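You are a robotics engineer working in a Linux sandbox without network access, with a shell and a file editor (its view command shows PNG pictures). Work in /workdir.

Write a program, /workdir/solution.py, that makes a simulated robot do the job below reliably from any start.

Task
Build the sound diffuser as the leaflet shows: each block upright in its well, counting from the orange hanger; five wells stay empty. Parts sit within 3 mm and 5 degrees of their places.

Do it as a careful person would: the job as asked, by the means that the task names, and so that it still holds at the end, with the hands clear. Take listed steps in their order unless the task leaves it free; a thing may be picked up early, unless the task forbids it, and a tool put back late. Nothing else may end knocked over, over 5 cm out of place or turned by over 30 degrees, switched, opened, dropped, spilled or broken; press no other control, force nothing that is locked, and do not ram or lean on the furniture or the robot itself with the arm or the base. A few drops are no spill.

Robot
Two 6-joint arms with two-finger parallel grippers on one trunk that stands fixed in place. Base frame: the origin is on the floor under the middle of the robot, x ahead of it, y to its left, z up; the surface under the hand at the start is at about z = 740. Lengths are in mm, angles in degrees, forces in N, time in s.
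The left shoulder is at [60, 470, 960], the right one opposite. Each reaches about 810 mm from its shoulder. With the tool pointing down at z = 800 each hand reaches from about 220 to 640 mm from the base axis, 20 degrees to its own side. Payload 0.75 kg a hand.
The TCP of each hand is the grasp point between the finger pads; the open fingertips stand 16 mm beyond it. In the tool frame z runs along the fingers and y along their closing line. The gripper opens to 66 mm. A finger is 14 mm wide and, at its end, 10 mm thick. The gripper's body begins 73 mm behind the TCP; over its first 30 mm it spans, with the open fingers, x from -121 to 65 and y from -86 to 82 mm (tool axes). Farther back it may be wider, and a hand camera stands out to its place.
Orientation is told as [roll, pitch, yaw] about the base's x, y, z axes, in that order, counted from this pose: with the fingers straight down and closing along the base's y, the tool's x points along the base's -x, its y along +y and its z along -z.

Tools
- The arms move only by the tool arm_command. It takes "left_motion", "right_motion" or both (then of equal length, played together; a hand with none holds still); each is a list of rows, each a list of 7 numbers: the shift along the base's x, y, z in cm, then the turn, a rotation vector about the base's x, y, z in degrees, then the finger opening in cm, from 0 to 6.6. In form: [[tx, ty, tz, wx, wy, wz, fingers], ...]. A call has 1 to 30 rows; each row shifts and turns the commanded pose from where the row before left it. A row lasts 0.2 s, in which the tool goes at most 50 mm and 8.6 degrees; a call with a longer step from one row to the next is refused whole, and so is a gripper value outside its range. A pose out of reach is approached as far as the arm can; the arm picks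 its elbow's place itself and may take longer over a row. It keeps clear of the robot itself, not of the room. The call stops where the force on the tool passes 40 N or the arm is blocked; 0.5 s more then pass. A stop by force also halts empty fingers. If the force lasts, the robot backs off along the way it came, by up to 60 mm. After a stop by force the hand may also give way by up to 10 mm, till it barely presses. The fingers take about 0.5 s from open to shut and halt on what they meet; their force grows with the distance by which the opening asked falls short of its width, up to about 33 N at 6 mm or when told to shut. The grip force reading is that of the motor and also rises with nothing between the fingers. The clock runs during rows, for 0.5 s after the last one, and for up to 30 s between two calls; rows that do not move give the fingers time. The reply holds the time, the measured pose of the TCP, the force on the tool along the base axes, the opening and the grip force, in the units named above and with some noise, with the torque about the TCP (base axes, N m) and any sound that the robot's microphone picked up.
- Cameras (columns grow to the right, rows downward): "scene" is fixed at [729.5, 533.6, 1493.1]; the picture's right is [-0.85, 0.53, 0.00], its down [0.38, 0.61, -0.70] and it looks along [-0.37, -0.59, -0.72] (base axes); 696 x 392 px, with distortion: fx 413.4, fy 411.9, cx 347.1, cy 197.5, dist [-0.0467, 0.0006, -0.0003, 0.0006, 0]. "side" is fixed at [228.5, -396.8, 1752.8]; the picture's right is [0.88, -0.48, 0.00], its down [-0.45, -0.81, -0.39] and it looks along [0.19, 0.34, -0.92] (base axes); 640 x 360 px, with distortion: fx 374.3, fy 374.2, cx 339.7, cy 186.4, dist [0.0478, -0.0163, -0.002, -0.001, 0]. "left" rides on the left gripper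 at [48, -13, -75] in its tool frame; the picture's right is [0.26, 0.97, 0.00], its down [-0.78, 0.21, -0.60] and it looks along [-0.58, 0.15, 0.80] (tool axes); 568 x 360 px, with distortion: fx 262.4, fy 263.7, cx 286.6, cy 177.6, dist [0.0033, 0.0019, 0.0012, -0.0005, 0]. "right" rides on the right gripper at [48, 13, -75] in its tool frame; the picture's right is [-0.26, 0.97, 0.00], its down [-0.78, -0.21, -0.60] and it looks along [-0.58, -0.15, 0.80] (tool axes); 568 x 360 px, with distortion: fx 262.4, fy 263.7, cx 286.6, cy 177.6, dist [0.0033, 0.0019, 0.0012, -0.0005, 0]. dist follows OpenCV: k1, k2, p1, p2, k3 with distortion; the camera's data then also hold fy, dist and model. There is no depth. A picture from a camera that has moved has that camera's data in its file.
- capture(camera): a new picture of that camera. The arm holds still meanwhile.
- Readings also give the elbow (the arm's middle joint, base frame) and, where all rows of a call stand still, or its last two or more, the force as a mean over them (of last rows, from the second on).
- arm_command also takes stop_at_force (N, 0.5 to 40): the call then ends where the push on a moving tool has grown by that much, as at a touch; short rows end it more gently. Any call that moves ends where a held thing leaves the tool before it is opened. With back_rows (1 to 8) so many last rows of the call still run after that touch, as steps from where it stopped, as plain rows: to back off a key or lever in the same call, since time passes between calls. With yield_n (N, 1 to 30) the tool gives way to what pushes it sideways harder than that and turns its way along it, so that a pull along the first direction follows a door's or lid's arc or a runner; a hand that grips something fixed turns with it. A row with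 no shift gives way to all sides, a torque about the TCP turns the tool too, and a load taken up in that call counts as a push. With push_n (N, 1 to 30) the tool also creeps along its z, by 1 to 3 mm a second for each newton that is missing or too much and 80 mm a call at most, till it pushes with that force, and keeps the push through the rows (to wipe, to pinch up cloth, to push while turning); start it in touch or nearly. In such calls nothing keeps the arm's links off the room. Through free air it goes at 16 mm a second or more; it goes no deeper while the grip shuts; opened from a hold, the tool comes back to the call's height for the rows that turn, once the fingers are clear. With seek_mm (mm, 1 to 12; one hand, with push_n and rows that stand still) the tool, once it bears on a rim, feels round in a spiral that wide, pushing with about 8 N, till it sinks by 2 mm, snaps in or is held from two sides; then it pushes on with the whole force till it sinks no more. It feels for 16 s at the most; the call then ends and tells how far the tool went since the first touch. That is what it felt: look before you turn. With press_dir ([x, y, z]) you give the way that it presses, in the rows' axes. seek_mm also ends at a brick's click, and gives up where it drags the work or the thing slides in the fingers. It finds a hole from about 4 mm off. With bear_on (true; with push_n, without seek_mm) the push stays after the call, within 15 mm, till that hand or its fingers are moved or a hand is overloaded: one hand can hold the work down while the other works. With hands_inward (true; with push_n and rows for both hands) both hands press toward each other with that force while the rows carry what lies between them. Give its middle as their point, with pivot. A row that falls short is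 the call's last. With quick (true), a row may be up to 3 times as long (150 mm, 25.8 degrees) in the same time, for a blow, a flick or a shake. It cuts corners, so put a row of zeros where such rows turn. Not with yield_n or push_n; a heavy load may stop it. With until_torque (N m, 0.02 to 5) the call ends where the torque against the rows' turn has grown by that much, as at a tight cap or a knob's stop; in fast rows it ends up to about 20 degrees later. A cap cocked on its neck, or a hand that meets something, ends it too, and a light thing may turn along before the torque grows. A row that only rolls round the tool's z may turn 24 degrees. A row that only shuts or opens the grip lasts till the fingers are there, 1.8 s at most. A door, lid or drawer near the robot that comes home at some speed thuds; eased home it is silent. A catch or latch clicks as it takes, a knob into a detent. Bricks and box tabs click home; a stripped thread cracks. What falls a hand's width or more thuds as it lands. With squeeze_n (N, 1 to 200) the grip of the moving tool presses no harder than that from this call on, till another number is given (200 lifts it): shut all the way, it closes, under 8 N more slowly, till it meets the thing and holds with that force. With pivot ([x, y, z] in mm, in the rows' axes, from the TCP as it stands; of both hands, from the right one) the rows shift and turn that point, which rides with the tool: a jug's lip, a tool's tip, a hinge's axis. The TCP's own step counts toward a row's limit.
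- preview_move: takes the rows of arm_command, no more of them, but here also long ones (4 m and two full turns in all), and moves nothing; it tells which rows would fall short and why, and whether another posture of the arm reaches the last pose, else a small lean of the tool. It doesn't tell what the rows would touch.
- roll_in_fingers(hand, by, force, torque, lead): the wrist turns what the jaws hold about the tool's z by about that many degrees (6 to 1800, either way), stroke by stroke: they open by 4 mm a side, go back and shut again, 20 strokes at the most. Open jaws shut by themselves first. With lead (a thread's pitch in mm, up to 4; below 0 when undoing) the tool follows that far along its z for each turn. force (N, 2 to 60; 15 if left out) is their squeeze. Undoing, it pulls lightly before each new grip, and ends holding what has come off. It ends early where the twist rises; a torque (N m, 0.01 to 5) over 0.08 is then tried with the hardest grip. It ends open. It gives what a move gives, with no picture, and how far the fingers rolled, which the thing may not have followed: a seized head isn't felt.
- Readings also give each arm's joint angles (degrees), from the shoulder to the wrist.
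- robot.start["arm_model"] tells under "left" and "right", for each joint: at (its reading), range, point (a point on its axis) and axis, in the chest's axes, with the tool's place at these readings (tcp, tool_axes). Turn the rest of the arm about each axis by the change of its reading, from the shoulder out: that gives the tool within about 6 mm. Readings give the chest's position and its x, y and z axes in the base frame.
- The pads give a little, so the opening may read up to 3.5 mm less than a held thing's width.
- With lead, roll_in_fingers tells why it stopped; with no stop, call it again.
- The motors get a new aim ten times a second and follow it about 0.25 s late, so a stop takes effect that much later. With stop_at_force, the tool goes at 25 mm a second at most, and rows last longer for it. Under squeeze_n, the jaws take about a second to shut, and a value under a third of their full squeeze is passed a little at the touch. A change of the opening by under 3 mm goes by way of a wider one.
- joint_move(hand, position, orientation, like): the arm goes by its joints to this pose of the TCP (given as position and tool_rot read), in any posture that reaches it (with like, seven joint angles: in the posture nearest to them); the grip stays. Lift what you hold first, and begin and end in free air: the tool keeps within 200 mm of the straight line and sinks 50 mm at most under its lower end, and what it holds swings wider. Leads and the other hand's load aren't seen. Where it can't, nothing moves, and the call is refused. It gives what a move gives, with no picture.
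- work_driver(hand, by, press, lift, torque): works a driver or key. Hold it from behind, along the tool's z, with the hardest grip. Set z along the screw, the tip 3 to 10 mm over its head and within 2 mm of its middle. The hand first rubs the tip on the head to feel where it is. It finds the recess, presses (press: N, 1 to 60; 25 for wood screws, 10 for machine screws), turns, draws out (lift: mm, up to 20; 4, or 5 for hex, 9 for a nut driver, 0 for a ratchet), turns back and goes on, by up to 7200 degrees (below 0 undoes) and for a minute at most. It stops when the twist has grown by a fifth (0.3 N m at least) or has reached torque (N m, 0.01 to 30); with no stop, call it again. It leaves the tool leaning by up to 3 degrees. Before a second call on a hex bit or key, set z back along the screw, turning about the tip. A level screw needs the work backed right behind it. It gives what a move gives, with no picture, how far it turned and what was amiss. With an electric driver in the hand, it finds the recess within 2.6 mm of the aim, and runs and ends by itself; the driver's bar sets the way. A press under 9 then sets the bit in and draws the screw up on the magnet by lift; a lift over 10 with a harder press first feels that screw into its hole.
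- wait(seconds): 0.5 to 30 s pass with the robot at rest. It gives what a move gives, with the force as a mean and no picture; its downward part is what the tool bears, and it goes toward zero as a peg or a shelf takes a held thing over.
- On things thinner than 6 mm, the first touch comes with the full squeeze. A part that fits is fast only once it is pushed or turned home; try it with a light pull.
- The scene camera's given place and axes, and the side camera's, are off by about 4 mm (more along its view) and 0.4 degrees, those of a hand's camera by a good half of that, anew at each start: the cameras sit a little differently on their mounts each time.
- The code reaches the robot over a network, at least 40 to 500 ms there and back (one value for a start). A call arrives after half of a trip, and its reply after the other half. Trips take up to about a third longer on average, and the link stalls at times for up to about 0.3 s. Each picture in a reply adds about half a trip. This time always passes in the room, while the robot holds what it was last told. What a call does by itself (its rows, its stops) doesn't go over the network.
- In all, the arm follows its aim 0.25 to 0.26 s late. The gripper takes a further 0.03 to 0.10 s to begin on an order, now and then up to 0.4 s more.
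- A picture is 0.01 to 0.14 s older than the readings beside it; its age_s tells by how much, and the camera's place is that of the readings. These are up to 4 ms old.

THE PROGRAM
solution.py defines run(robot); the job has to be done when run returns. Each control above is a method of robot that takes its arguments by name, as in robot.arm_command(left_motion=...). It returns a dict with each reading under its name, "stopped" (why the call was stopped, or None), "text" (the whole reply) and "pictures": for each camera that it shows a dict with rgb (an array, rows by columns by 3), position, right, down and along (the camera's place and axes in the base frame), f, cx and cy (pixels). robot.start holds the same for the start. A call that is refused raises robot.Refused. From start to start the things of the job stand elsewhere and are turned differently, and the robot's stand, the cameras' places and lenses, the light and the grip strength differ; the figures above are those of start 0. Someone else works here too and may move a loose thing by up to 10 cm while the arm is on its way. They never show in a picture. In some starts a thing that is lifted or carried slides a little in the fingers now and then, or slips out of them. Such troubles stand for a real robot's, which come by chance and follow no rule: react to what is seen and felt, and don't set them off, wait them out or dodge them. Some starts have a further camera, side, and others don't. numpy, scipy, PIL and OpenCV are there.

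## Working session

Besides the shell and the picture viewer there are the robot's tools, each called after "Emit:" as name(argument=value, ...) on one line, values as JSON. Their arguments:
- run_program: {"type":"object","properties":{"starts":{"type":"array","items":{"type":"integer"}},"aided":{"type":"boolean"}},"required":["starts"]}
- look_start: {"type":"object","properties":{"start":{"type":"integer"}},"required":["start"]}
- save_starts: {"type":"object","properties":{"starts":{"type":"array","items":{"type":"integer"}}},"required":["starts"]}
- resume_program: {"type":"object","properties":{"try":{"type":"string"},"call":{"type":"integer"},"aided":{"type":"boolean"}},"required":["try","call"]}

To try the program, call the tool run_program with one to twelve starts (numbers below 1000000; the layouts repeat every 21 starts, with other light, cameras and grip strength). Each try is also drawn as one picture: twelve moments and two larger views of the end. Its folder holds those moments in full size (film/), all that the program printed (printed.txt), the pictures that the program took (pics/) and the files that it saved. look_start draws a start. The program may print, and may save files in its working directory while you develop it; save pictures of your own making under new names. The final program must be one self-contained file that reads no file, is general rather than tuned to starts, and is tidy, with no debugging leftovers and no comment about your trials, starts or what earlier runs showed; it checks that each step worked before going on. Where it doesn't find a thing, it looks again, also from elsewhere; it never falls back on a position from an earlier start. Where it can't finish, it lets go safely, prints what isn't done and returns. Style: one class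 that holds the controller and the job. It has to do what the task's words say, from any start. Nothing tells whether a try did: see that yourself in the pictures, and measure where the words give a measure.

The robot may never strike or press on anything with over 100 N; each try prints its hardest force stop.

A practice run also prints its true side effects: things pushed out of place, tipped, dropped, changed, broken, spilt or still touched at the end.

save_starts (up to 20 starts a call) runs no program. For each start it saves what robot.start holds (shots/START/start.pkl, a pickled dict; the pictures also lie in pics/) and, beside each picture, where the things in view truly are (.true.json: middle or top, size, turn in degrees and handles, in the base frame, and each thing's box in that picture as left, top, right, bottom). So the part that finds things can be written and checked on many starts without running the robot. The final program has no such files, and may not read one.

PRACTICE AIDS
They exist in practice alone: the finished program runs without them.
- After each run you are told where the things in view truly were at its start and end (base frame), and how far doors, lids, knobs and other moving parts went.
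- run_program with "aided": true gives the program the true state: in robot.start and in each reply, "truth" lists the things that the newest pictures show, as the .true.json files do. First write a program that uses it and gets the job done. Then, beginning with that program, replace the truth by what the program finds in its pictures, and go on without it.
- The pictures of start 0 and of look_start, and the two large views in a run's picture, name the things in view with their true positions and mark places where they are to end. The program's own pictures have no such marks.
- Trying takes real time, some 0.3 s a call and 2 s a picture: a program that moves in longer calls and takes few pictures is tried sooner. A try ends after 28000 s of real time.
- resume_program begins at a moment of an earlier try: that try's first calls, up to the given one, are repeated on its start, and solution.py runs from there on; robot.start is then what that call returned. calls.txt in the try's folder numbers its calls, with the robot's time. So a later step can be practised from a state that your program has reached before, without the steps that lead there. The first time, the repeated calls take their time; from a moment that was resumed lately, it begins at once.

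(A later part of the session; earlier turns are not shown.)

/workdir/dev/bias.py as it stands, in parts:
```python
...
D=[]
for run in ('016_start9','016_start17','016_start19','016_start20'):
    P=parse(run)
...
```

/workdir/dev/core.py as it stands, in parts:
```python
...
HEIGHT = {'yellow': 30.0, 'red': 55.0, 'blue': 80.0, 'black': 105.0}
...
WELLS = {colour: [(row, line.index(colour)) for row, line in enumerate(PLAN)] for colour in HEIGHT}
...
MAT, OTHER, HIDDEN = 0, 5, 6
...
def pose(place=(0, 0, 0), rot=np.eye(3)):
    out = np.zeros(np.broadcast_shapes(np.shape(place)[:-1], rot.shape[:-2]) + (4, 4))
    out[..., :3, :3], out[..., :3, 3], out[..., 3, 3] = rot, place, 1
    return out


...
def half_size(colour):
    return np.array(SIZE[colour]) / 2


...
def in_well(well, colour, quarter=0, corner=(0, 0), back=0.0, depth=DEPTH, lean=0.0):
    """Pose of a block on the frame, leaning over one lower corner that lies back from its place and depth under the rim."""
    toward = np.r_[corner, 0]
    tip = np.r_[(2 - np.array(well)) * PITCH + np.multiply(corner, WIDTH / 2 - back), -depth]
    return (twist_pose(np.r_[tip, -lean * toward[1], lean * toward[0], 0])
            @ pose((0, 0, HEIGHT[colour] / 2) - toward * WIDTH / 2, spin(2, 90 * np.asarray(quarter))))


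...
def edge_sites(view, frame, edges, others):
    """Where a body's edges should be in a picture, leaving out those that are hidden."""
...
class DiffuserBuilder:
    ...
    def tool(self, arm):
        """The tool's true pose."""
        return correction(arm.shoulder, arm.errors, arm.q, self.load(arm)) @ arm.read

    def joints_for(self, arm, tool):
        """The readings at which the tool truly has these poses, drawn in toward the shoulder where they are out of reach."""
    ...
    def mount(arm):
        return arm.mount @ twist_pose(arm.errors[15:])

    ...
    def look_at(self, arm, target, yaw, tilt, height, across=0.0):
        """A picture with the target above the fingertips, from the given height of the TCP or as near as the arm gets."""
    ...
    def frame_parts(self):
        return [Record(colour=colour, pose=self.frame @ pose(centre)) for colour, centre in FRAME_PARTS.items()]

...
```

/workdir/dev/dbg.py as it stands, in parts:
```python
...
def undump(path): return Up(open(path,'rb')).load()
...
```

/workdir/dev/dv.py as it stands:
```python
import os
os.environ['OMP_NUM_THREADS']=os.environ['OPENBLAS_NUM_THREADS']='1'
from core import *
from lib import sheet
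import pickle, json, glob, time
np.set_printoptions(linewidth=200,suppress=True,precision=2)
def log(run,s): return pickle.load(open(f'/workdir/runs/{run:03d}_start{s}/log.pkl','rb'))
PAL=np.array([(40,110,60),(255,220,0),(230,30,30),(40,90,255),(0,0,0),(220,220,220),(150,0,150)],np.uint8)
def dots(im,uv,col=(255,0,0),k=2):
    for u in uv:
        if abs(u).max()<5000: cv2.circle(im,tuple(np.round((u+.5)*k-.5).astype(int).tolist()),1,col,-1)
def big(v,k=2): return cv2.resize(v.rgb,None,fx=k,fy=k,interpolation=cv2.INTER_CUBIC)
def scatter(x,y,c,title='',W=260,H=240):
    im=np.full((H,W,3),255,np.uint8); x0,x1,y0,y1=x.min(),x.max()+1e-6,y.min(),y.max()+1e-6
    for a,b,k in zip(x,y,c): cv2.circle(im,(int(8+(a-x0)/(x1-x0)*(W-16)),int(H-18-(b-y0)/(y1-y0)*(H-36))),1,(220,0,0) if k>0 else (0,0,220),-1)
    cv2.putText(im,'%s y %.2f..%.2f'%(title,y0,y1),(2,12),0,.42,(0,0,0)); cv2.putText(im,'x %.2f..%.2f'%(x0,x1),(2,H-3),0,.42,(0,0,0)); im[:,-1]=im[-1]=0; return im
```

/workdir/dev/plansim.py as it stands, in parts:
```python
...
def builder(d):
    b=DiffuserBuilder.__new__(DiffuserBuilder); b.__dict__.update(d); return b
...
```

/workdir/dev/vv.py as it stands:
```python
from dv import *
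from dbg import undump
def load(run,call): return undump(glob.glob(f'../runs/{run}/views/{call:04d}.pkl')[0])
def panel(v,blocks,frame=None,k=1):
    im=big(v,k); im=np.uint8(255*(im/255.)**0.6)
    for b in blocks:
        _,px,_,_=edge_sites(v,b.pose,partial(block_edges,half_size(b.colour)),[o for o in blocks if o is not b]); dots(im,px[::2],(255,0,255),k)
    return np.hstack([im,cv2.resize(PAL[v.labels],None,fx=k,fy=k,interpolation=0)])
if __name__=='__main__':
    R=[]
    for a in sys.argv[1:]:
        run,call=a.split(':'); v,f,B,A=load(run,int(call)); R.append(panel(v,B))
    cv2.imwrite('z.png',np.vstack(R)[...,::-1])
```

```bash
cd /workdir/dev && cat > st.py <<'E'
import sys,re,glob,numpy as np
rows=[]
for run in sys.argv[1:]:
  for d in sorted(glob.glob(f'/workdir/runs/{run}*')):
    cur=None
    for l in open(d+'/out.txt'):
        w=l.split()
        if len(w)<2: continue
        k=w[1]
        if k=='MOVE': mv=' '.join(w[2:6])+' '+l.split(' to ')[1][:27]
        if k in('hover','aim','dip','slide','down','upright'):
            m=re.search(r'back \[(.*?)\] depth (\S+) rot \[(.*?)\] F \[(.*?)\]',l)
            v=(np.array(m[1].split(),float),float(m[2]),np.array(m[3].split(),float),np.array(m[4].split(),float))
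            if k=='hover': cur={'mv':d[-7:]+' '+w[0]+' '+mv,'down':[]}; rows.append(cur)
            if k=='down': cur['down'].append(v)
            else: cur[k]=v
f=lambda a:' '.join('%5.1f'%x for x in np.atleast_1d(a))
R=[r for r in rows if 'slide' in r]
R.sort(key=lambda r:r['slide'][0].max())
for r in R: print('%-62s'%r['mv'][:62],'dip',f(r['dip'][0]),f(r['dip'][1]),'| sl',f(r['slide'][0]),f(r['slide'][1]),'| yaw',f(r['slide'][2][2]),'|',f([x[1] for x in r['down']]),'U %.1f'%r['upright'][1] if 'upright' in r else 'FAIL')
print(len(rows),len(R))
E
python st.py 016 | sed 's/array(//; s/tilt //; s/_start//' | cut -c1-170
```

```text
9 146 yellow right 20.0 ((0, 4), [-1,  1])) 0 dip   0.6   3.0   3.5 | sl  -1.0  -0.8   2.9 | yaw  -0.2 |   7.4   8.8 U 11.2
start20 433 red left 47.5 ((0, 2), [1, 1])) 0 c     dip   2.3   2.6   3.2 | sl  -1.4  -0.7   4.4 | yaw  -0.1 |   8.1 U 9.1
start20 728 blue left 25.0 ((0, 0), [1, 1])) 1 c    dip   1.6   2.6   3.5 | sl  -1.3  -0.7   3.5 | yaw  -0.6 |   7.9 U 11.3
9 604 blue right 5.0 ((2, 4), [-1,  1])) 0    dip   2.4   2.3   3.0 | sl  -0.8  -0.7   4.3 | yaw   0.1 |   7.4   8.9 U 10.5
9 715 black right 0.0 ((3, 4), [-1,  1])) 0   dip   2.1   2.0   3.5 | sl  -0.7  -0.8   4.2 | yaw  -0.2 |   7.2   9.7 U 11.0
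start17 730 black right 45.0 ((0, 3), [ 1, -1])) 1  dip   2.1   1.9   3.7 | sl  -1.5  -0.6   4.2 | yaw   0.2 |   8.9 U 8.5
start17 754 black right 10.0 ((3, 4), [-1,  1])) 1  dip   2.0   0.9   2.5 | sl  -0.7  -0.6   3.3 | yaw  -0.3 |   8.1 U 11.3
start19 639 black right 50.0 ((0, 3), [ 1, -1])) 0  dip   2.4   2.0   3.8 | sl  -2.2  -0.6   4.6 | yaw   0.1 |   9.1 U 9.5
9 301 red right 0.0 ((3, 3), [-1,  1])) 9     dip   2.1   1.4   2.9 | sl  -0.6  -0.5   4.9 | yaw  -0.4 |   7.3  10.2 U 10.4
start17 289 yellow left 35.0 ((4, 1), [1, 1])) 0 c  dip   2.6   2.0   2.7 | sl  -2.8  -0.4   3.3 | yaw  -0.2 |   3.6 FAIL
start17 703 black right 45.0 ((0, 3), [ 1, -1])) 1  dip   1.5   2.2   3.4 | sl  -2.2  -0.3   3.5 | yaw   0.0 |   4.7   4.3   4.3   4.5 FAIL
start20 161 yellow right 52.5 ((0, 4), [ 1, -1])) 0 dip   2.4   0.8   3.5 | sl  -1.2  -0.3   3.2 | yaw   0.3 |   6.7  10.6 U 7.1
start17 295 yellow left 35.0 ((4, 1), [1, 1])) 0 c  dip   3.2   2.3   3.2 | sl  -1.3  -0.2   4.1 | yaw  -0.3 |   7.8 U 9.0
start19 623 black right 50.0 ((0, 3), [ 1, -1])) 0  dip   1.4   2.3   2.8 | sl  -2.7  -0.2   3.1 | yaw  -0.1 |   5.0   4.6   4.3 FAIL
start20 623 red left 40.0 ((4, 0), [-1, -1])) -     dip   0.4   2.2   2.6 | sl  -0.2  -1.6   3.1 | yaw   0.3 |   7.9 U 9.4
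start17 846 black left 25.0 ((1, 1), [1, 1])) -89   dip  -1.4   2.9   2.6 | sl  -1.2  -0.1   4.5 | yaw   0.1 |   5.4   9.0 U 11.7
start19 375 red right 40.0 ((2, 1), [-1,  1])) 9    dip   1.0   2.5   4.0 | sl  -0.2  -0.1   4.5 | yaw   0.3 |   5.7  10.2 U 9.7
start19 523 blue right 10.0 ((2, 4), [-1,  1])) 0   dip   1.5   1.4   3.0 | sl  -0.6  -0.1   3.7 | yaw  -0.4 |   7.1   9.6 U 11.0
9 690 black right 30.0 ((1, 1), [-1,  1])) 9  dip   2.0   2.3   2.7 | sl  -0.4  -0.1   4.7 | yaw  -0.0 |   8.0 U 8.8
start20 312 yellow left 50.0 ((4, 1), [-1, -1])) -  dip   1.2   1.3   3.6 | sl   0.0  -2.9   4.4 | yaw  -0.4 |   8.4 U 9.0
start20 467 red right 30.0 ((3, 3), [-1,  1])) 9    dip   1.7   1.1   2.9 | sl  -0.0  -0.6   4.0 | yaw   0.1 |   8.0 U 11.2
start20 530 red left 30.0 ((2, 1), [-1, -1])) -     dip   1.1   1.0   3.6 | sl  -0.0  -2.3   4.5 | yaw  -0.2 |   7.7 U 9.6
start20 756 blue left 15.0 ((4, 3), [-1, -1])) 1    dip   2.2   1.6   2.9 | sl  -0.0  -0.0   4.5 | yaw   0.0 |   6.6   9.5 U 10.7
9 363 red right 10.0 ((2, 1), [-1,  1])) 9    dip   2.2   0.7   3.1 | sl  -0.0  -0.4   5.9 | yaw  -0.0 |   9.5 U 9.9
start17 213 yellow left 10.0 ((3, 2), [1, 1])) -90  dip   2.3   1.5   2.9 | sl   0.1  -0.2   2.8 | yaw  -0.1 |   8.2 U 11.2
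start20 962 black left 25.0 ((1, 1), [1, 1])) 1 c   dip   2.0   2.1   3.3 | sl   0.1  -0.7   4.2 | yaw  -0.5 |   8.0 U 12.0
9 332 red right 25.0 ((0, 2), [-1,  1])) 0    dip   1.3   1.8   4.4 | sl   0.0   0.1   4.8 | yaw  -0.1 |   5.1  10.8 U 11.9
start20 1067 black left 10.0 ((2, 0), [1, 1])) 1 c  dip   1.7   2.8   2.7 | sl   0.2   0.1   4.5 | yaw  -0.3 |   7.1  10.7 U 10.9
start19 156 yellow left 25.0 ((2, 3), [1, 1])) -90  dip   1.5   2.0   2.8 | sl  -1.1   0.3   1.3 | yaw  -0.5 |   6.6   8.9 U 11.5
start19 436 red right 35.0 ((4, 0), [-1,  1])) 9    dip   2.6   0.8   3.5 | sl   0.3  -0.8   4.1 | yaw  -0.1 |   7.9 U 11.4
start20 204 yellow left 20.0 ((2, 3), [1, 1])) 0 c  dip   2.2   2.1   4.3 | sl   0.3   0.3   6.6 | yaw  -0.4 |   8.4 U 8.0
start20 228 yellow left 10.0 ((1, 0), [-1, -1])) 0  dip   1.9   1.9   2.9 | sl   0.2   0.3   4.7 | yaw   0.2 |   5.3  10.6 U 9.8
start20 674 blue left 40.0 ((2, 4), [-1, -1])) -    dip   2.5   0.0   2.6 | sl   0.3  -1.8   6.3 | yaw   0.2 |   8.3 U 8.4
9 220 yellow right 5.0 ((2, 3), [-1,  1])) 9  dip   2.0   0.7   3.0 | sl   0.3  -0.5   5.4 | yaw  -0.6 |   7.3   8.9 U 8.4
9 429 red right 0.0 ((1, 4), [-1,  1])) 0     dip   1.5   2.1   4.2 | sl   0.3  -0.7   4.5 | yaw  -0.6 |   5.9   8.8 U 9.3
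start19 276 red right 52.5 ((0, 2), [ 1, -1])) 0    dip   2.1   2.2   3.8 | sl  -1.1   0.4   5.8 | yaw   0.2 |   8.8 U 6.7
start20 893 black left 30.0 ((3, 4), [-1, -1])) -   dip   2.1   2.5   2.6 | sl   0.4  -0.2   3.2 | yaw  -0.2 |   6.3   8.7 U 10.2
start17 394 red right 20.0 ((1, 4), [-1,  1])) 1    dip   2.2   1.8   3.7 | sl  -0.3   0.5   5.2 | yaw  -0.2 |   7.7 U 10.0
start17 562 blue left 5.0 ((3, 1), [-1, -1])) 1     dip   1.7   2.9   2.8 | sl  -0.4   0.5   3.2 | yaw   0.2 |   8.1 U 11.8
start19 721 black right 20.0 ((4, 2), [-1,  1])) 9  dip   2.0   1.6   3.1 | sl  -0.1   0.5   4.4 | yaw  -0.3 |   6.9  10.1 U 10.1
9 114 yellow left 30.0 ((1, 0), [1, 1])) 0 c  dip   1.0   2.6   3.7 | sl  -0.5   0.5   7.2 | yaw   0.1 |   8.3 U 7.2
9 779 black right 25.0 ((0, 3), [ 1, -1])) 0  dip   1.2   3.5   3.3 | sl  -0.6   0.5   4.5 | yaw   0.9 |   5.9  10.4 U 10.3
start17 160 yellow right 20.0 ((0, 4), [-1,  1])) 0 dip   1.4   1.1   2.8 | sl   0.6  -0.7   2.4 | yaw  -0.1 |   8.5 U 12.2
start19 182 yellow left 10.0 ((1, 0), [-1, -1])) -  dip   3.2   0.0   2.7 | sl   0.6  -1.8   5.5 | yaw   0.0 |   7.0   7.5 U 8.8
start20 1019 black right 40.0 ((4, 2), [-1,  1])) 9 dip   2.4   1.4   2.5 | sl   0.6  -0.0   5.0 | yaw   0.0 |   7.1   7.8 U 8.7
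start17 447 red right 35.0 ((4, 0), [-1,  1])) 9    dip   1.6   1.6   3.0 | sl   0.4   0.7   4.2 | yaw  -0.2 |   6.2   9.1 U 12.2
start19 128 yellow right 25.0 ((0, 4), [-1,  1])) 0 dip   2.4   0.9   2.5 | sl   0.7   0.5   3.4 | yaw  -0.4 |   7.0  10.1 U 12.5
9 550 blue left 25.0 ((3, 1), [-1, -1])) -    dip   2.7   1.7   3.3 | sl   0.7   0.2   5.1 | yaw   0.1 |  10.0 U 10.1
start19 347 red right 25.0 ((1, 4), [-1,  1])) 0    dip   2.3   1.3   2.6 | sl  -0.2   0.8   4.7 | yaw  -0.3 |   6.9   9.7 U 12.0
start19 495 blue left 25.0 ((0, 0), [1, 1])) 0 c    dip   2.4   1.5   2.9 | sl   0.8  -1.5   4.3 | yaw  -0.6 |   5.7   9.6 U 11.4
start19 749 black left 35.0 ((2, 0), [1, 1])) 0 c   dip   2.8   0.1   3.9 | sl   0.8  -0.9   5.4 | yaw  -0.0 |   8.3 U 10.8
start20 823 blue left 5.0 ((3, 1), [-1, -1])) 1     dip   2.0   2.0   3.2 | sl   0.3   0.8   3.7 | yaw   0.4 |   5.1  10.4 U 10.2
9 391 red right 5.0 ((4, 0), [-1,  1])) 9     dip   2.1   2.3   3.5 | sl  -0.6   0.8   4.7 | yaw  -0.3 |   7.3  10.0 U 11.2
9 460 blue right 45.0 ((0, 0), [ 1, -1])) 0   dip   2.8   2.2   4.3 | sl  -1.3   0.8   4.7 | yaw   0.2 |   8.2 U 8.7
start19 303 red right 15.0 ((3, 3), [ 1, -1])) 9    dip   2.3   2.3   3.8 | sl  -0.2   0.9   3.7 | yaw   0.2 |   7.1   8.3 U 11.6
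start17 328 red right 50.0 ((0, 2), [ 1, -1])) 0    dip   2.0   2.2   2.6 | sl  -0.9   1.0   2.8 | yaw   0.1 |   4.5   4.7 FAIL
start17 951 black left 10.0 ((2, 0), [1, 1])) 1 c   dip   1.6   1.4   3.7 | sl   1.0  -0.0   5.5 | yaw  -0.6 |   6.6  10.1 U 9.9
9 639 blue left 40.0 ((4, 3), [-1, -1])) -    dip   1.9   1.8   2.7 | sl   0.6   1.0   4.3 | yaw   0.2 |   8.6 U 9.7
start19 215 yellow left 10.0 ((3, 2), [1, 1])) -90  dip  -0.0   4.2   2.5 | sl  -1.3   1.1   4.1 | yaw  -0.3 |   7.6 U 11.4
start20 702 blue left 30.0 ((1, 2), [-1, -1])) 1    dip   1.2   1.7   3.2 | sl   0.7   1.1   3.9 | yaw   0.2 |   7.2   8.2 U 11.0
start17 239 yellow left 15.0 ((1, 0), [-1, -1])) -  dip   2.5   1.8   3.6 | sl   1.2  -0.3   3.9 | yaw   0.7 |   7.4   8.2 U 9.2
start19 242 yellow left 0.0 ((4, 1), [1, 1])) 0 c   dip   2.7   2.0   3.7 | sl   1.2   0.4   4.5 | yaw  -0.5 |   8.1 U 10.2
start19 462 blue left 35.0 ((1, 2), [-1, -1])) 0    dip   2.2   1.2   4.9 | sl   1.2   0.8   6.2 | yaw   0.0 |   7.8 U 12.5
start19 663 black right 10.0 ((3, 4), [-1,  1])) 0  dip   2.9   2.2   3.1 | sl  -0.4   1.2   5.2 | yaw   0.0 |   6.2   8.8 U 11.2
start17 683 black right 45.0 ((0, 3), [ 1, -1])) 1  dip  -0.2   3.9   2.8 | sl  -2.4   1.3   4.9 | yaw   0.1 |   5.1   4.7   4.7 FAIL
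start17 903 black right 20.0 ((4, 2), [-1,  1])) 9  dip   1.9   2.5   2.7 | sl   0.2   1.3   4.5 | yaw  -0.3 |   6.8   8.7 U 9.2
start20 257 yellow left 5.0 ((3, 2), [1, 1])) 0 c   dip   2.5   2.0   3.2 | sl   1.3   0.4   4.2 | yaw  -0.4 |   7.5 U 9.4
start19 552 blue left 40.0 ((3, 1), [-1, -1])) 0    dip   2.4   1.0   2.7 | sl   0.8   1.5   3.7 | yaw   0.1 |   7.3   8.9 U 12.2
start19 590 blue left 45.0 ((4, 3), [-1, -1])) -    dip   1.2   1.8   2.9 | sl   1.6   0.0   4.6 | yaw   0.2 |   7.6 U 10.5
start20 399 red right 40.0 ((1, 4), [ 1, -1])) 0    dip   0.7   3.1   2.9 | sl  -0.4   1.6   4.6 | yaw   0.0 |   4.9   5.4 FAIL
start20 408 red right 40.0 ((1, 4), [ 1, -1])) 0    dip   1.3   3.0   3.2 | sl  -1.2   1.6   3.8 | yaw   0.1 |   8.2 U 7.0
9 174 yellow left -15.0 ((4, 1), [1, 1])) -18 dip   2.1   3.4   2.6 | sl  -0.2   1.6   4.8 | yaw  -0.2 |   7.3   9.7 U 8.1
start17 365 red left 20.0 ((3, 3), [-1, -1])) -     dip   2.9   2.1   3.4 | sl   1.7   1.1   4.0 | yaw   0.7 |   5.2  11.2 U 12.1
9 497 blue right 15.0 ((1, 2), [-1,  1])) 0   dip   0.7   3.3   2.4 | sl  -1.1   1.7   3.0 | yaw  -0.3 |   8.0 U 11.4
9 813 black left 55.0 ((4, 2), [1, 1])) -90   dip   3.0   1.4   3.3 | sl   1.7   0.5   3.4 | yaw  -0.2 |   5.2   8.8 U 12.0
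start17 530 blue left 35.0 ((2, 4), [-1, -1])) -    dip   2.6   0.2   3.8 | sl   1.9  -1.4   4.5 | yaw  -0.3 |   8.2 U 11.0
start20 848 black left 52.5 ((0, 3), [-1, -1])) 1   dip   2.4   2.5   2.7 | sl   1.4   1.9   3.2 | yaw   0.1 |   5.1   8.3 U 11.4
9 418 red right 0.0 ((1, 4), [-1,  1])) 0     dip   3.4   0.9   2.8 | sl   1.9  -0.4   4.1 | yaw  -0.7 |   4.9   5.3 FAIL
start17 338 red right 50.0 ((0, 2), [ 1, -1])) 0    dip   2.8   1.7   3.5 | sl  -0.6   2.0   3.6 | yaw   0.6 |   6.3   9.2 U 7.6
start17 419 red right 35.0 ((2, 1), [ 1, -1])) 9    dip   3.4   1.5   3.8 | sl   2.0  -0.4   4.1 | yaw   0.5 |   6.4   8.6 U 9.3
start19 692 black left 30.0 ((1, 1), [1, 1])) -90   dip  -1.5   4.7   2.6 | sl  -1.3   2.0   4.8 | yaw  -0.1 |   6.2  10.2 U 10.7
start17 185 yellow left 25.0 ((2, 3), [1, 1])) -90  dip   2.3   2.2   2.7 | sl   2.1   1.2   4.8 | yaw  -0.6 |   5.2   5.5  11.3 U 10.9
start17 587 blue left 55.0 ((4, 3), [-1, -1])) 1    dip   2.0   1.3   3.5 | sl   0.5   2.1   3.5 | yaw   0.3 |   4.0   8.8 U 10.7
start17 477 blue left 30.0 ((1, 2), [-1, -1])) 1    dip   2.7   2.6   3.9 | sl   1.5   2.3   4.3 | yaw   0.2 |   5.4  10.2 U 12.0
start17 877 black right 20.0 ((4, 2), [-1,  1])) 9  dip   3.7  -1.3   2.8 | sl   2.3  -1.5   4.1 | yaw  -0.3 |   4.4   4.4   4.8 FAIL
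9 746 black right 40.0 ((2, 0), [-1,  1])) 0  dip   2.6   1.5   3.9 | sl   2.5   2.3   3.9 | yaw  -0.4 |   4.7   9.5 U 11.8
9 668 black right 30.0 ((1, 1), [-1,  1])) 9  dip   4.2   0.5   3.2 | sl   2.8  -2.7   4.8 | yaw   0.6 |   4.9   4.7 FAIL
start17 504 blue left 20.0 ((0, 0), [1, 1])) 1 c    dip   2.0   3.3   3.0 | sl   1.2   2.9   3.6 | yaw  -0.6 |   8.0 U 10.2
9 527 blue left 25.0 ((3, 1), [-1, -1])) -    dip   4.0  -1.5   2.7 | sl   3.1  -2.0   4.0 | yaw   0.4 |   4.0   4.3   4.9 FAIL
start20 190 yellow left 20.0 ((2, 3), [1, 1])) 0 c  dip   0.5   4.2   3.3 | sl   0.2   3.8   3.3 | yaw  -0.2 |   3.5   3.8 FAIL
start20 943 black left 25.0 ((1, 1), [1, 1])) 1 c   dip  -1.2   4.7   2.8 | sl  -1.0   4.4   3.9 | yaw  -0.2 |   4.1   4.3 FAIL
start17 319 red right 50.0 ((0, 2), [ 1, -1])) 0    dip   0.5   4.6   2.9 | sl   0.2   4.8   3.1 | yaw   0.3 |   3.2 FAIL
9 267 yellow left 30.0 ((3, 2), [1, 1])) -90  dip   4.2   1.0   2.9 | sl   4.8   1.1   2.9 | yaw   0.1 |   4.3   5.7   7.5 U 8.1
140 93
```

```bash
cd /workdir/dev && cat replay.py; time python replay.py 016_start9 016_start20 2>&1 | cut -c1-200 | head -80
```

```text
from carries import *
rng=np.random.default_rng(0)
for run in sys.argv[1:]:
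    for c in carries(run):
        v,b,k=at_pick(c)
        fit=fit_held(k,GRIPPED,v,b.around(k),rng); grip=inv(v.tool)@fit.pose
        s='%s %d %s t%d%s pick %s %d/%d |'%(run[-2:],c.pick,c.colour,c.tilt,' sk'*c.skew,pose_twist(inv(k.pose)@fit.pose)[[0,2]].round(1),fit.matched,fit.shown); odd=not fit.sure or c.skew
        for call in c.calls:
            v,f,B,A=load(run,call); b=builder(dict(frame=f,blocks=B)); k=A[v.name]['held']; k.pose=v.tool@grip
            e=fit_held(k,HELD,v,b.around(k),rng); t=pose_twist(inv(k.pose)@e.pose)
            if e.sure: grip=inv(v.tool)@e.pose
            if e.slide>2 or not e.sure: odd=True; s+=' %d:(%.1f %.1f %.1f)%d%%'%(call,*t[[0,2,4]],100*e.matched/max(e.shown,1))
            else: s+=' %.1f'%e.slide
        if odd: print(s,flush=True)
t9 321 red t25 pick [0.3 2. ] 51/67 | 0.8 328:(1.0 -3.0 -3.1)86% 0.2
t9 409 red t0 sk pick [-13.1  -0.5] 82/83 | 412:(0.8 -1.2 -3.9)98% 0.5 0.8 1.2
t9 518 blue t25 pick [-0.2  0.3] 65/65 | 0.2 0.4 0.2 540:(-4.6 0.9 7.9)98% 546:(1.2 -2.4 -2.3)100% 0.2
t9 658 black t30 pick [ 1.8 -1.1] 63/65 | 0.9 1.4 1.0 685:(-2.5 0.1 3.4)98% 0.3
t9 732 black t40 pick [ 1.3 -0.1] 61/61 | 1.1 0.3 0.2 0.3 0.2 747:(-0.7 -0.0 -1.7)91%
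t9 771 black t25 pick [ 0.9 -0.4] 71/71 | 774:(-1.0 0.5 1.0)95% 1.3 0.1
t9 801 black t55 pick [-0.7  1.1] 36/37 | 0.7 0.3 808:(2.7 0.0 -3.1)89% 1.3 0.7
20 135 yellow t25 sk pick [-11.4   0.5] 32/65 | 138:(-0.3 0.1 0.5)58% 140:(-0.1 0.2 -0.0)53%
20 154 yellow t52 pick [-0.4  0.2] 42/50 | 158:(-1.8 0.4 1.0)87% 0.9
20 427 red t47 sk pick [ 0.2 -0.4] 49/65 | 1.1 1.5
20 640 blue t40 pick [0.4 0.3] 58/58 | 1.0 647:(-0.8 1.3 -1.5)82% 1.1 0.8 0.2 0.2 0.1 1.1 1.6 675:(-2.0 0.4 0.5)85%
20 774 blue t5 pick [-1.   1.6] 75/91 | 0.4 0.3 0.2 0.2 796:(-2.5 1.0 4.9)79% 805:(1.9 0.4 -3.3)81% 815:(-1.7 1.1 2.0)98% 0.3 0.2 0.4
20 934 black t25 pick [ 0.7 -0.2] 68/68 | 0.5 0.3 0.4 958:(-1.8 0.1 2.3)96% 0.2
real	0m34.493s
user	0m29.685s
sys	0m3.067s
```

```bash
cd /workdir/dev && cat pv.py | head -30; cat > insp.py <<'E'
from vv import *
from pv import builder
from itertools import product
import core
def views_for(b,arm,v0,looks):
    out=[]
    for x,y,yaw,tilt,h in looks:
        got={}
        b.travel=lambda arm,tool: got.update(tool=tool.copy())
        b.picture=lambda name: None
        b.look_at(arm,b.frame[:3,3]+(x,y*-arm.side,0),yaw*arm.side,tilt,h)
        if 'tool' not in got: print('unreachable',(x,y,yaw,tilt,h)); continue
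        v=Record(**vars(v0)); v.pose=got['tool']@b.mount(arm); v.labels=np.where(v0.labels==HIDDEN,HIDDEN,0).astype(np.uint8); out.append(v)
        v.q=b.joints_for(arm,got['tool'])
    return out
def shown(b,views):
    M=np.zeros((5,5),int)
    full=[Record(colour=c,well=w,pose=b.frame@in_well(w,c)) for c in HEIGHT for w in WELLS[c]]
    for k in full:
        M[k.well]=sum(len(edge_sites(v,k.pose,partial(block_edges,half_size(k.colour)),[o for o in full if o is not k]+b.frame_parts())[0]) for v in views)
    return M
if __name__=='__main__':
  for run,call in (('016_start9',1087),('016_start20',None),('016_start17',None)):
    import os
    st,_=undump(sorted(glob.glob(f'../runs/{run}/survey_*.pkl'))[0]); b=builder(st)
    for name in ('left','right'):
        arm=b.arms[name]; v0=[v for v in _ if v.name==name][-1]
        for looks in ([(-60,60,20,10,990),(-60,-60,20,10,990),(60,-60,45,10,990),(60,60,45,10,990)],
                      [(x,y,120,-15,990) for x,y in product((-42,42),(-42,42))],
                      [(x,y,150,-15,990) for x,y in product((-42,42),(-42,42))],
                      [(x,y,135,-18,1020) for x,y in product((-50,50),(-50,50))],):
            V=views_for(b,arm,v0,looks); M=shown(b,V)
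            print(run,name,looks[0][2:],'eye',[np.int32(v.pose[:3,3]-b.frame[:3,3]).tolist() for v in V],'q',np.int32(V[0].q),'min',np.sort(M[M>0])[:5],(M>0).sum())
E
python insp.py
```

```text
from plansim import *
def draw(b,k=2):
    im=np.zeros(GRID.shape[:2]+(3,),np.uint8); im[b.mat]=(40,110,60); im[...,0]+=np.uint8((b.ground-TABLE)*.7)
    im=cv2.resize(im,None,fx=k,fy=k,interpolation=0)
    def px(p): return np.round(((p[:,:2]-GRID[0,0,:2])/CELL*k+k/2)[:,::-1]).astype(np.int32)
    cv2.polylines(im,[cv2.convexHull(px(carry(b.frame,box_corners(FRAME_HALVES[0]))))],True,(255,255,255))
    for q in b.blocks: cv2.fillConvexPoly(im,cv2.convexHull(px(corners_of(q))),PAL[LABEL[q.colour]].tolist() if q.colour!='black' else (130,130,130))
    return im[::-1,::-1].copy()
016_start9 left (20, 10, 990) eye [[-224, 88, 288], [-216, 36, 288], [-97, 121, 288], [-76, 155, 288]] q [-66  30  59   8  82 -47] min [54 58 58 61 71] 20
016_start9 left (120, -15, 990) eye [[-75, 161, 306], [-67, 168, 306], [-30, 200, 306], [-15, 206, 306]] q [-57  45  32  15 107  65] min [17 62 71 81 87] 18
016_start9 left (150, -15, 990) eye [[-48, 127, 306], [-41, 137, 306], [0, 167, 306], [16, 176, 306]] q [-58  49  26  16 103  94] min [ 9 22 26 56 74] 20
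016_start9 left (135, -18, 1020) eye [[-75, 149, 338], [-70, 154, 338], [-18, 189, 338], [-5, 205, 338]] q [-59  46  26  19 110  80] min [38 58 63 82 87] 18
016_start9 right (20, 10, 990) eye [[-222, -87, 286], [-222, 32, 286], [-75, -33, 286], [-75, -153, 286]] q [ 52   2 100  -1  69  38] min [12 60 74 78 82] 20
016_start9 right (120, -15, 990) eye [[-56, -6, 306], [-54, -76, 306], [2, -58, 306], [23, -87, 306]] q [ 53  49  26  -9 111 -67] min [ 17  96  99 122 131] 20
016_start9 right (150, -15, 990) eye [[-35, 6, 306], [-35, -77, 306], [33, -32, 306], [48, -77, 306]] q [ 53  40  41 -10  96 -94] min [ 29  72  81 116 136] 20
016_start9 right (135, -18, 1020) eye [[-67, -6, 337], [-65, -77, 337], [6, -57, 337], [34, -77, 337]] q [ 55  40  37 -13 106 -79] min [ 24  89 108 135 161] 20
016_start20 left (20, 10, 990) eye [[-222, 87, 286], [-222, -32, 286], [-76, 33, 286], [-76, 153, 286]] q [-51   8  92   6  67 -31] min [ 50  54  67  89 100] 20
016_start20 left (120, -15, 990) eye [[-71, 47, 304], [-54, 77, 304], [-26, 93, 304], [0, 118, 304]] q [-51  45  33  15 103  73] min [ 18 102 113 118 135] 20
016_start20 left (150, -15, 990) eye [[-43, 20, 304], [-34, 78, 304], [8, 67, 304], [34, 98, 304]] q [-51  45  33  15  95 101] min [ 41  93 116 135 154] 20
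016_start20 left (135, -18, 1020) eye [[-78, 33, 336], [-65, 78, 336], [-16, 81, 336], [6, 118, 336]] q [-53  43  32  19 103  87] min [ 38  97 143 150 162] 20
016_start20 right (20, 10, 990) eye [[-219, -86, 284], [-221, -49, 284], [-115, -142, 284], [-79, -162, 284]] q [59 35 51 -6 85 35] min [ 6 53 74 87 87] 20
016_start20 right (120, -15, 990) eye [[-97, -173, 303], [-83, -179, 303], [-58, -210, 303], [-38, -215, 303]] q [ 53  45  33 -14 106 -74] min [ 9 15 20 25 77] 17
016_start20 right (150, -15, 990) eye [[-67, -139, 303], [-55, -149, 303], [-24, -177, 303], [-9, -197, 303]] q [  53   48   28  -15  101 -103] min [ 2  2  3 19 34] 20
016_start20 right (135, -18, 1020) eye [[-96, -161, 334], [-84, -166, 334], [-46, -199, 334], [-27, -214, 334]] q [ 55  44  29 -18 108 -89] min [20 20 44 52 52] 18
016_start17 left (20, 10, 990) eye [[-222, 88, 289], [-222, -31, 289], [-75, 34, 289], [-75, 154, 289]] q [-58  10  89   3  70 -40] min [ 52  53  66  89 101] 20
016_start17 left (120, -15, 990) eye [[-65, 68, 309], [-53, 75, 309], [-11, 107, 309], [7, 125, 309]] q [-55  43  36  10 104  67] min [ 12 108 121 138 140] 20
016_start17 left (150, -15, 990) eye [[-40, 37, 309], [-35, 77, 309], [19, 77, 309], [38, 100, 309]] q [-56  43  36  11  97  95] min [ 40 115 149 152 156] 20
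016_start17 left (135, -18, 1020) eye [[-71, 54, 341], [-65, 76, 341], [-5, 106, 341], [19, 113, 341]] q [-58  42  33  15 106  81] min [ 35 141 147 153 157] 20
016_start17 right (20, 10, 990) eye [[-225, -89, 290], [-223, 14, 290], [-89, -76, 290], [-77, -156, 290]] q [60 17 79 -3 75 38] min [ 4 55 73 82 86] 20
016_start17 right (120, -15, 990) eye [[-69, -105, 310], [-57, -106, 310], [-19, -144, 310], [-1, -157, 310]] q [ 54  45  32 -10 107 -71] min [ 15  16  62 108 114] 19
016_start17 right (150, -15, 990) eye [[-43, -72, 310], [-33, -77, 310], [12, -112, 310], [30, -129, 310]] q [  56   47   29  -11  101 -100] min [  4  53  79 103 130] 20
016_start17 right (135, -18, 1020) eye [[-72, -92, 341], [-66, -106, 341], [-12, -144, 341], [7, -156, 341]] q [ 57  45  28 -15 109 -86] min [ 37  69  77 110 117] 19
```

```bash
cd /workdir/dev && cat > insp2.py <<'E'
from insp import *
C=[[(0,0,20,5,990),(-42,-42,150,-12,980),(42,0,150,-12,980),(60,0,60,0,980)],
   [(0,0,45,0,980),(-42,-42,150,-15,970),(42,42,150,-15,970),(0,0,100,-10,970)],
   [(0,0,45,0,980),(-42,-42,150,-15,970),(42,42,150,-15,970)],
   [(0,0,45,0,980),(-42,-42,160,-8,970),(42,0,160,-8,970)],
   [(0,-40,45,0,980),(-42,-42,180,-15,970),(42,0,180,-15,970)]]
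for run in ('016_start9','016_start20','016_start17','016_start19'):
    st,W=undump(sorted(glob.glob(f'../runs/{run}/survey_*.pkl'))[0]); b=builder(st)
    for looks in C:
        V=[]
        for name in ('left','right'):
            arm=b.arms[name]; v0=[v for v in W if v.name==name][-1]; V+=views_for(b,arm,v0,looks)
        M=shown(b,V)
        print(run,'eye',[np.int32(v.pose[:2,3]-b.frame[:2,3]).tolist() for v in V],'min',np.sort(M[M>0])[:5],(M>0).sum(), 'q6',max(abs(v.q[5]) for v in V).round())
E
python insp2.py
```

```text
016_start9 eye [[-144, 93], [-40, 131], [15, 174], [-60, 181], [-134, -18], [-22, 0], [55, -53], [-14, -73]] min [ 97 150 186 207 219] 20 q6 107.0
016_start9 eye [[-112, 139], [-48, 125], [15, 174], [-56, 187], [-90, -52], [-35, 8], [48, -75], [-17, -50]] min [127 139 171 211 247] 20 q6 105.0
016_start9 eye [[-112, 139], [-48, 125], [15, 174], [-90, -52], [-35, 8], [48, -75]] min [107 120 147 156 160] 20 q6 105.0
016_start9 eye [[-112, 139], [-22, 128], [32, 171], [-90, -52], [2, -1], [73, -64]] min [ 90 115 120 144 170] 20 q6 118.0
016_start9 eye [[-118, 134], [-31, 96], [31, 127], [-90, -12], [-19, 16], [64, -25]] min [ 83 107 137 161 187] 20 q6 134.0
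016_start20 eye [[-135, 17], [-31, 26], [31, 85], [-40, 101], [-155, -105], [-60, -143], [-13, -195], [-87, -200]] min [ 74 137 179 181 182] 20 q6 112.0
016_start20 eye [[-91, 52], [-39, 5], [41, 86], [-38, 85], [-127, -148], [-68, -138], [-4, -184], [-78, -196]] min [ 90 130 155 165 204] 20 q6 112.0
016_start20 eye [[-91, 52], [-39, 5], [41, 86], [-127, -148], [-68, -138], [-4, -184]] min [ 66  85 115 125 137] 20 q6 112.0
016_start20 eye [[-91, 52], [-8, 26], [44, 94], [-127, -148], [-43, -140], [2, -191]] min [ 73  79 121 126 130] 20 q6 124.0
016_start20 eye [[-103, 35], [-19, -15], [50, 47], [-136, -144], [-46, -95], [6, -150]] min [ 53  61  85 146 167] 20 q6 140.0
016_start17 eye [[-134, 19], [-29, 43], [39, 92], [-33, 108], [-139, -34], [-33, -77], [30, -124], [-46, -137]] min [ 84 169 175 252 252] 20 q6 110.0
016_start17 eye [[-90, 53], [-39, 21], [43, 87], [-36, 103], [-100, -81], [-43, -70], [29, -127], [-44, -137]] min [ 97 157 163 172 283] 20 q6 108.0
016_start17 eye [[-90, 53], [-39, 21], [43, 87], [-100, -81], [-43, -70], [29, -127]] min [ 66 106 131 156 227] 20 q6 108.0
016_start17 eye [[-90, 53], [-7, 43], [60, 91], [-100, -81], [-12, -76], [44, -133]] min [ 71  91 114 158 198] 20 q6 121.0
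016_start17 eye [[-98, 40], [-19, -16], [53, 50], [-107, -72], [-24, -29], [45, -79]] min [ 53  86 102 165 210] 20 q6 137.0
016_start19 eye [[-132, 18], [-29, 41], [39, 90], [-30, 106], [-139, -34], [-33, -92], [27, -137], [-50, -148]] min [ 84 162 164 237 243] 20 q6 107.0
016_start19 eye [[-88, 52], [-39, 20], [42, 86], [-34, 101], [-103, -94], [-41, -71], [30, -128], [-43, -137]] min [ 91 143 163 176 282] 20 q6 106.0
016_start19 eye [[-88, 52], [-39, 20], [42, 86], [-103, -94], [-41, -71], [30, -128]] min [ 66 110 113 168 226] 20 q6 106.0
016_start19 eye [[-88, 52], [-7, 41], [54, 101], [-103, -94], [-13, -90], [46, -134]] min [ 69  87 107 175 200] 20 q6 118.0
016_start19 eye [[-95, 38], [-22, -3], [53, 49], [-109, -85], [-24, -44], [42, -92]] min [ 45  87  91 160 161] 20 q6 134.0
```

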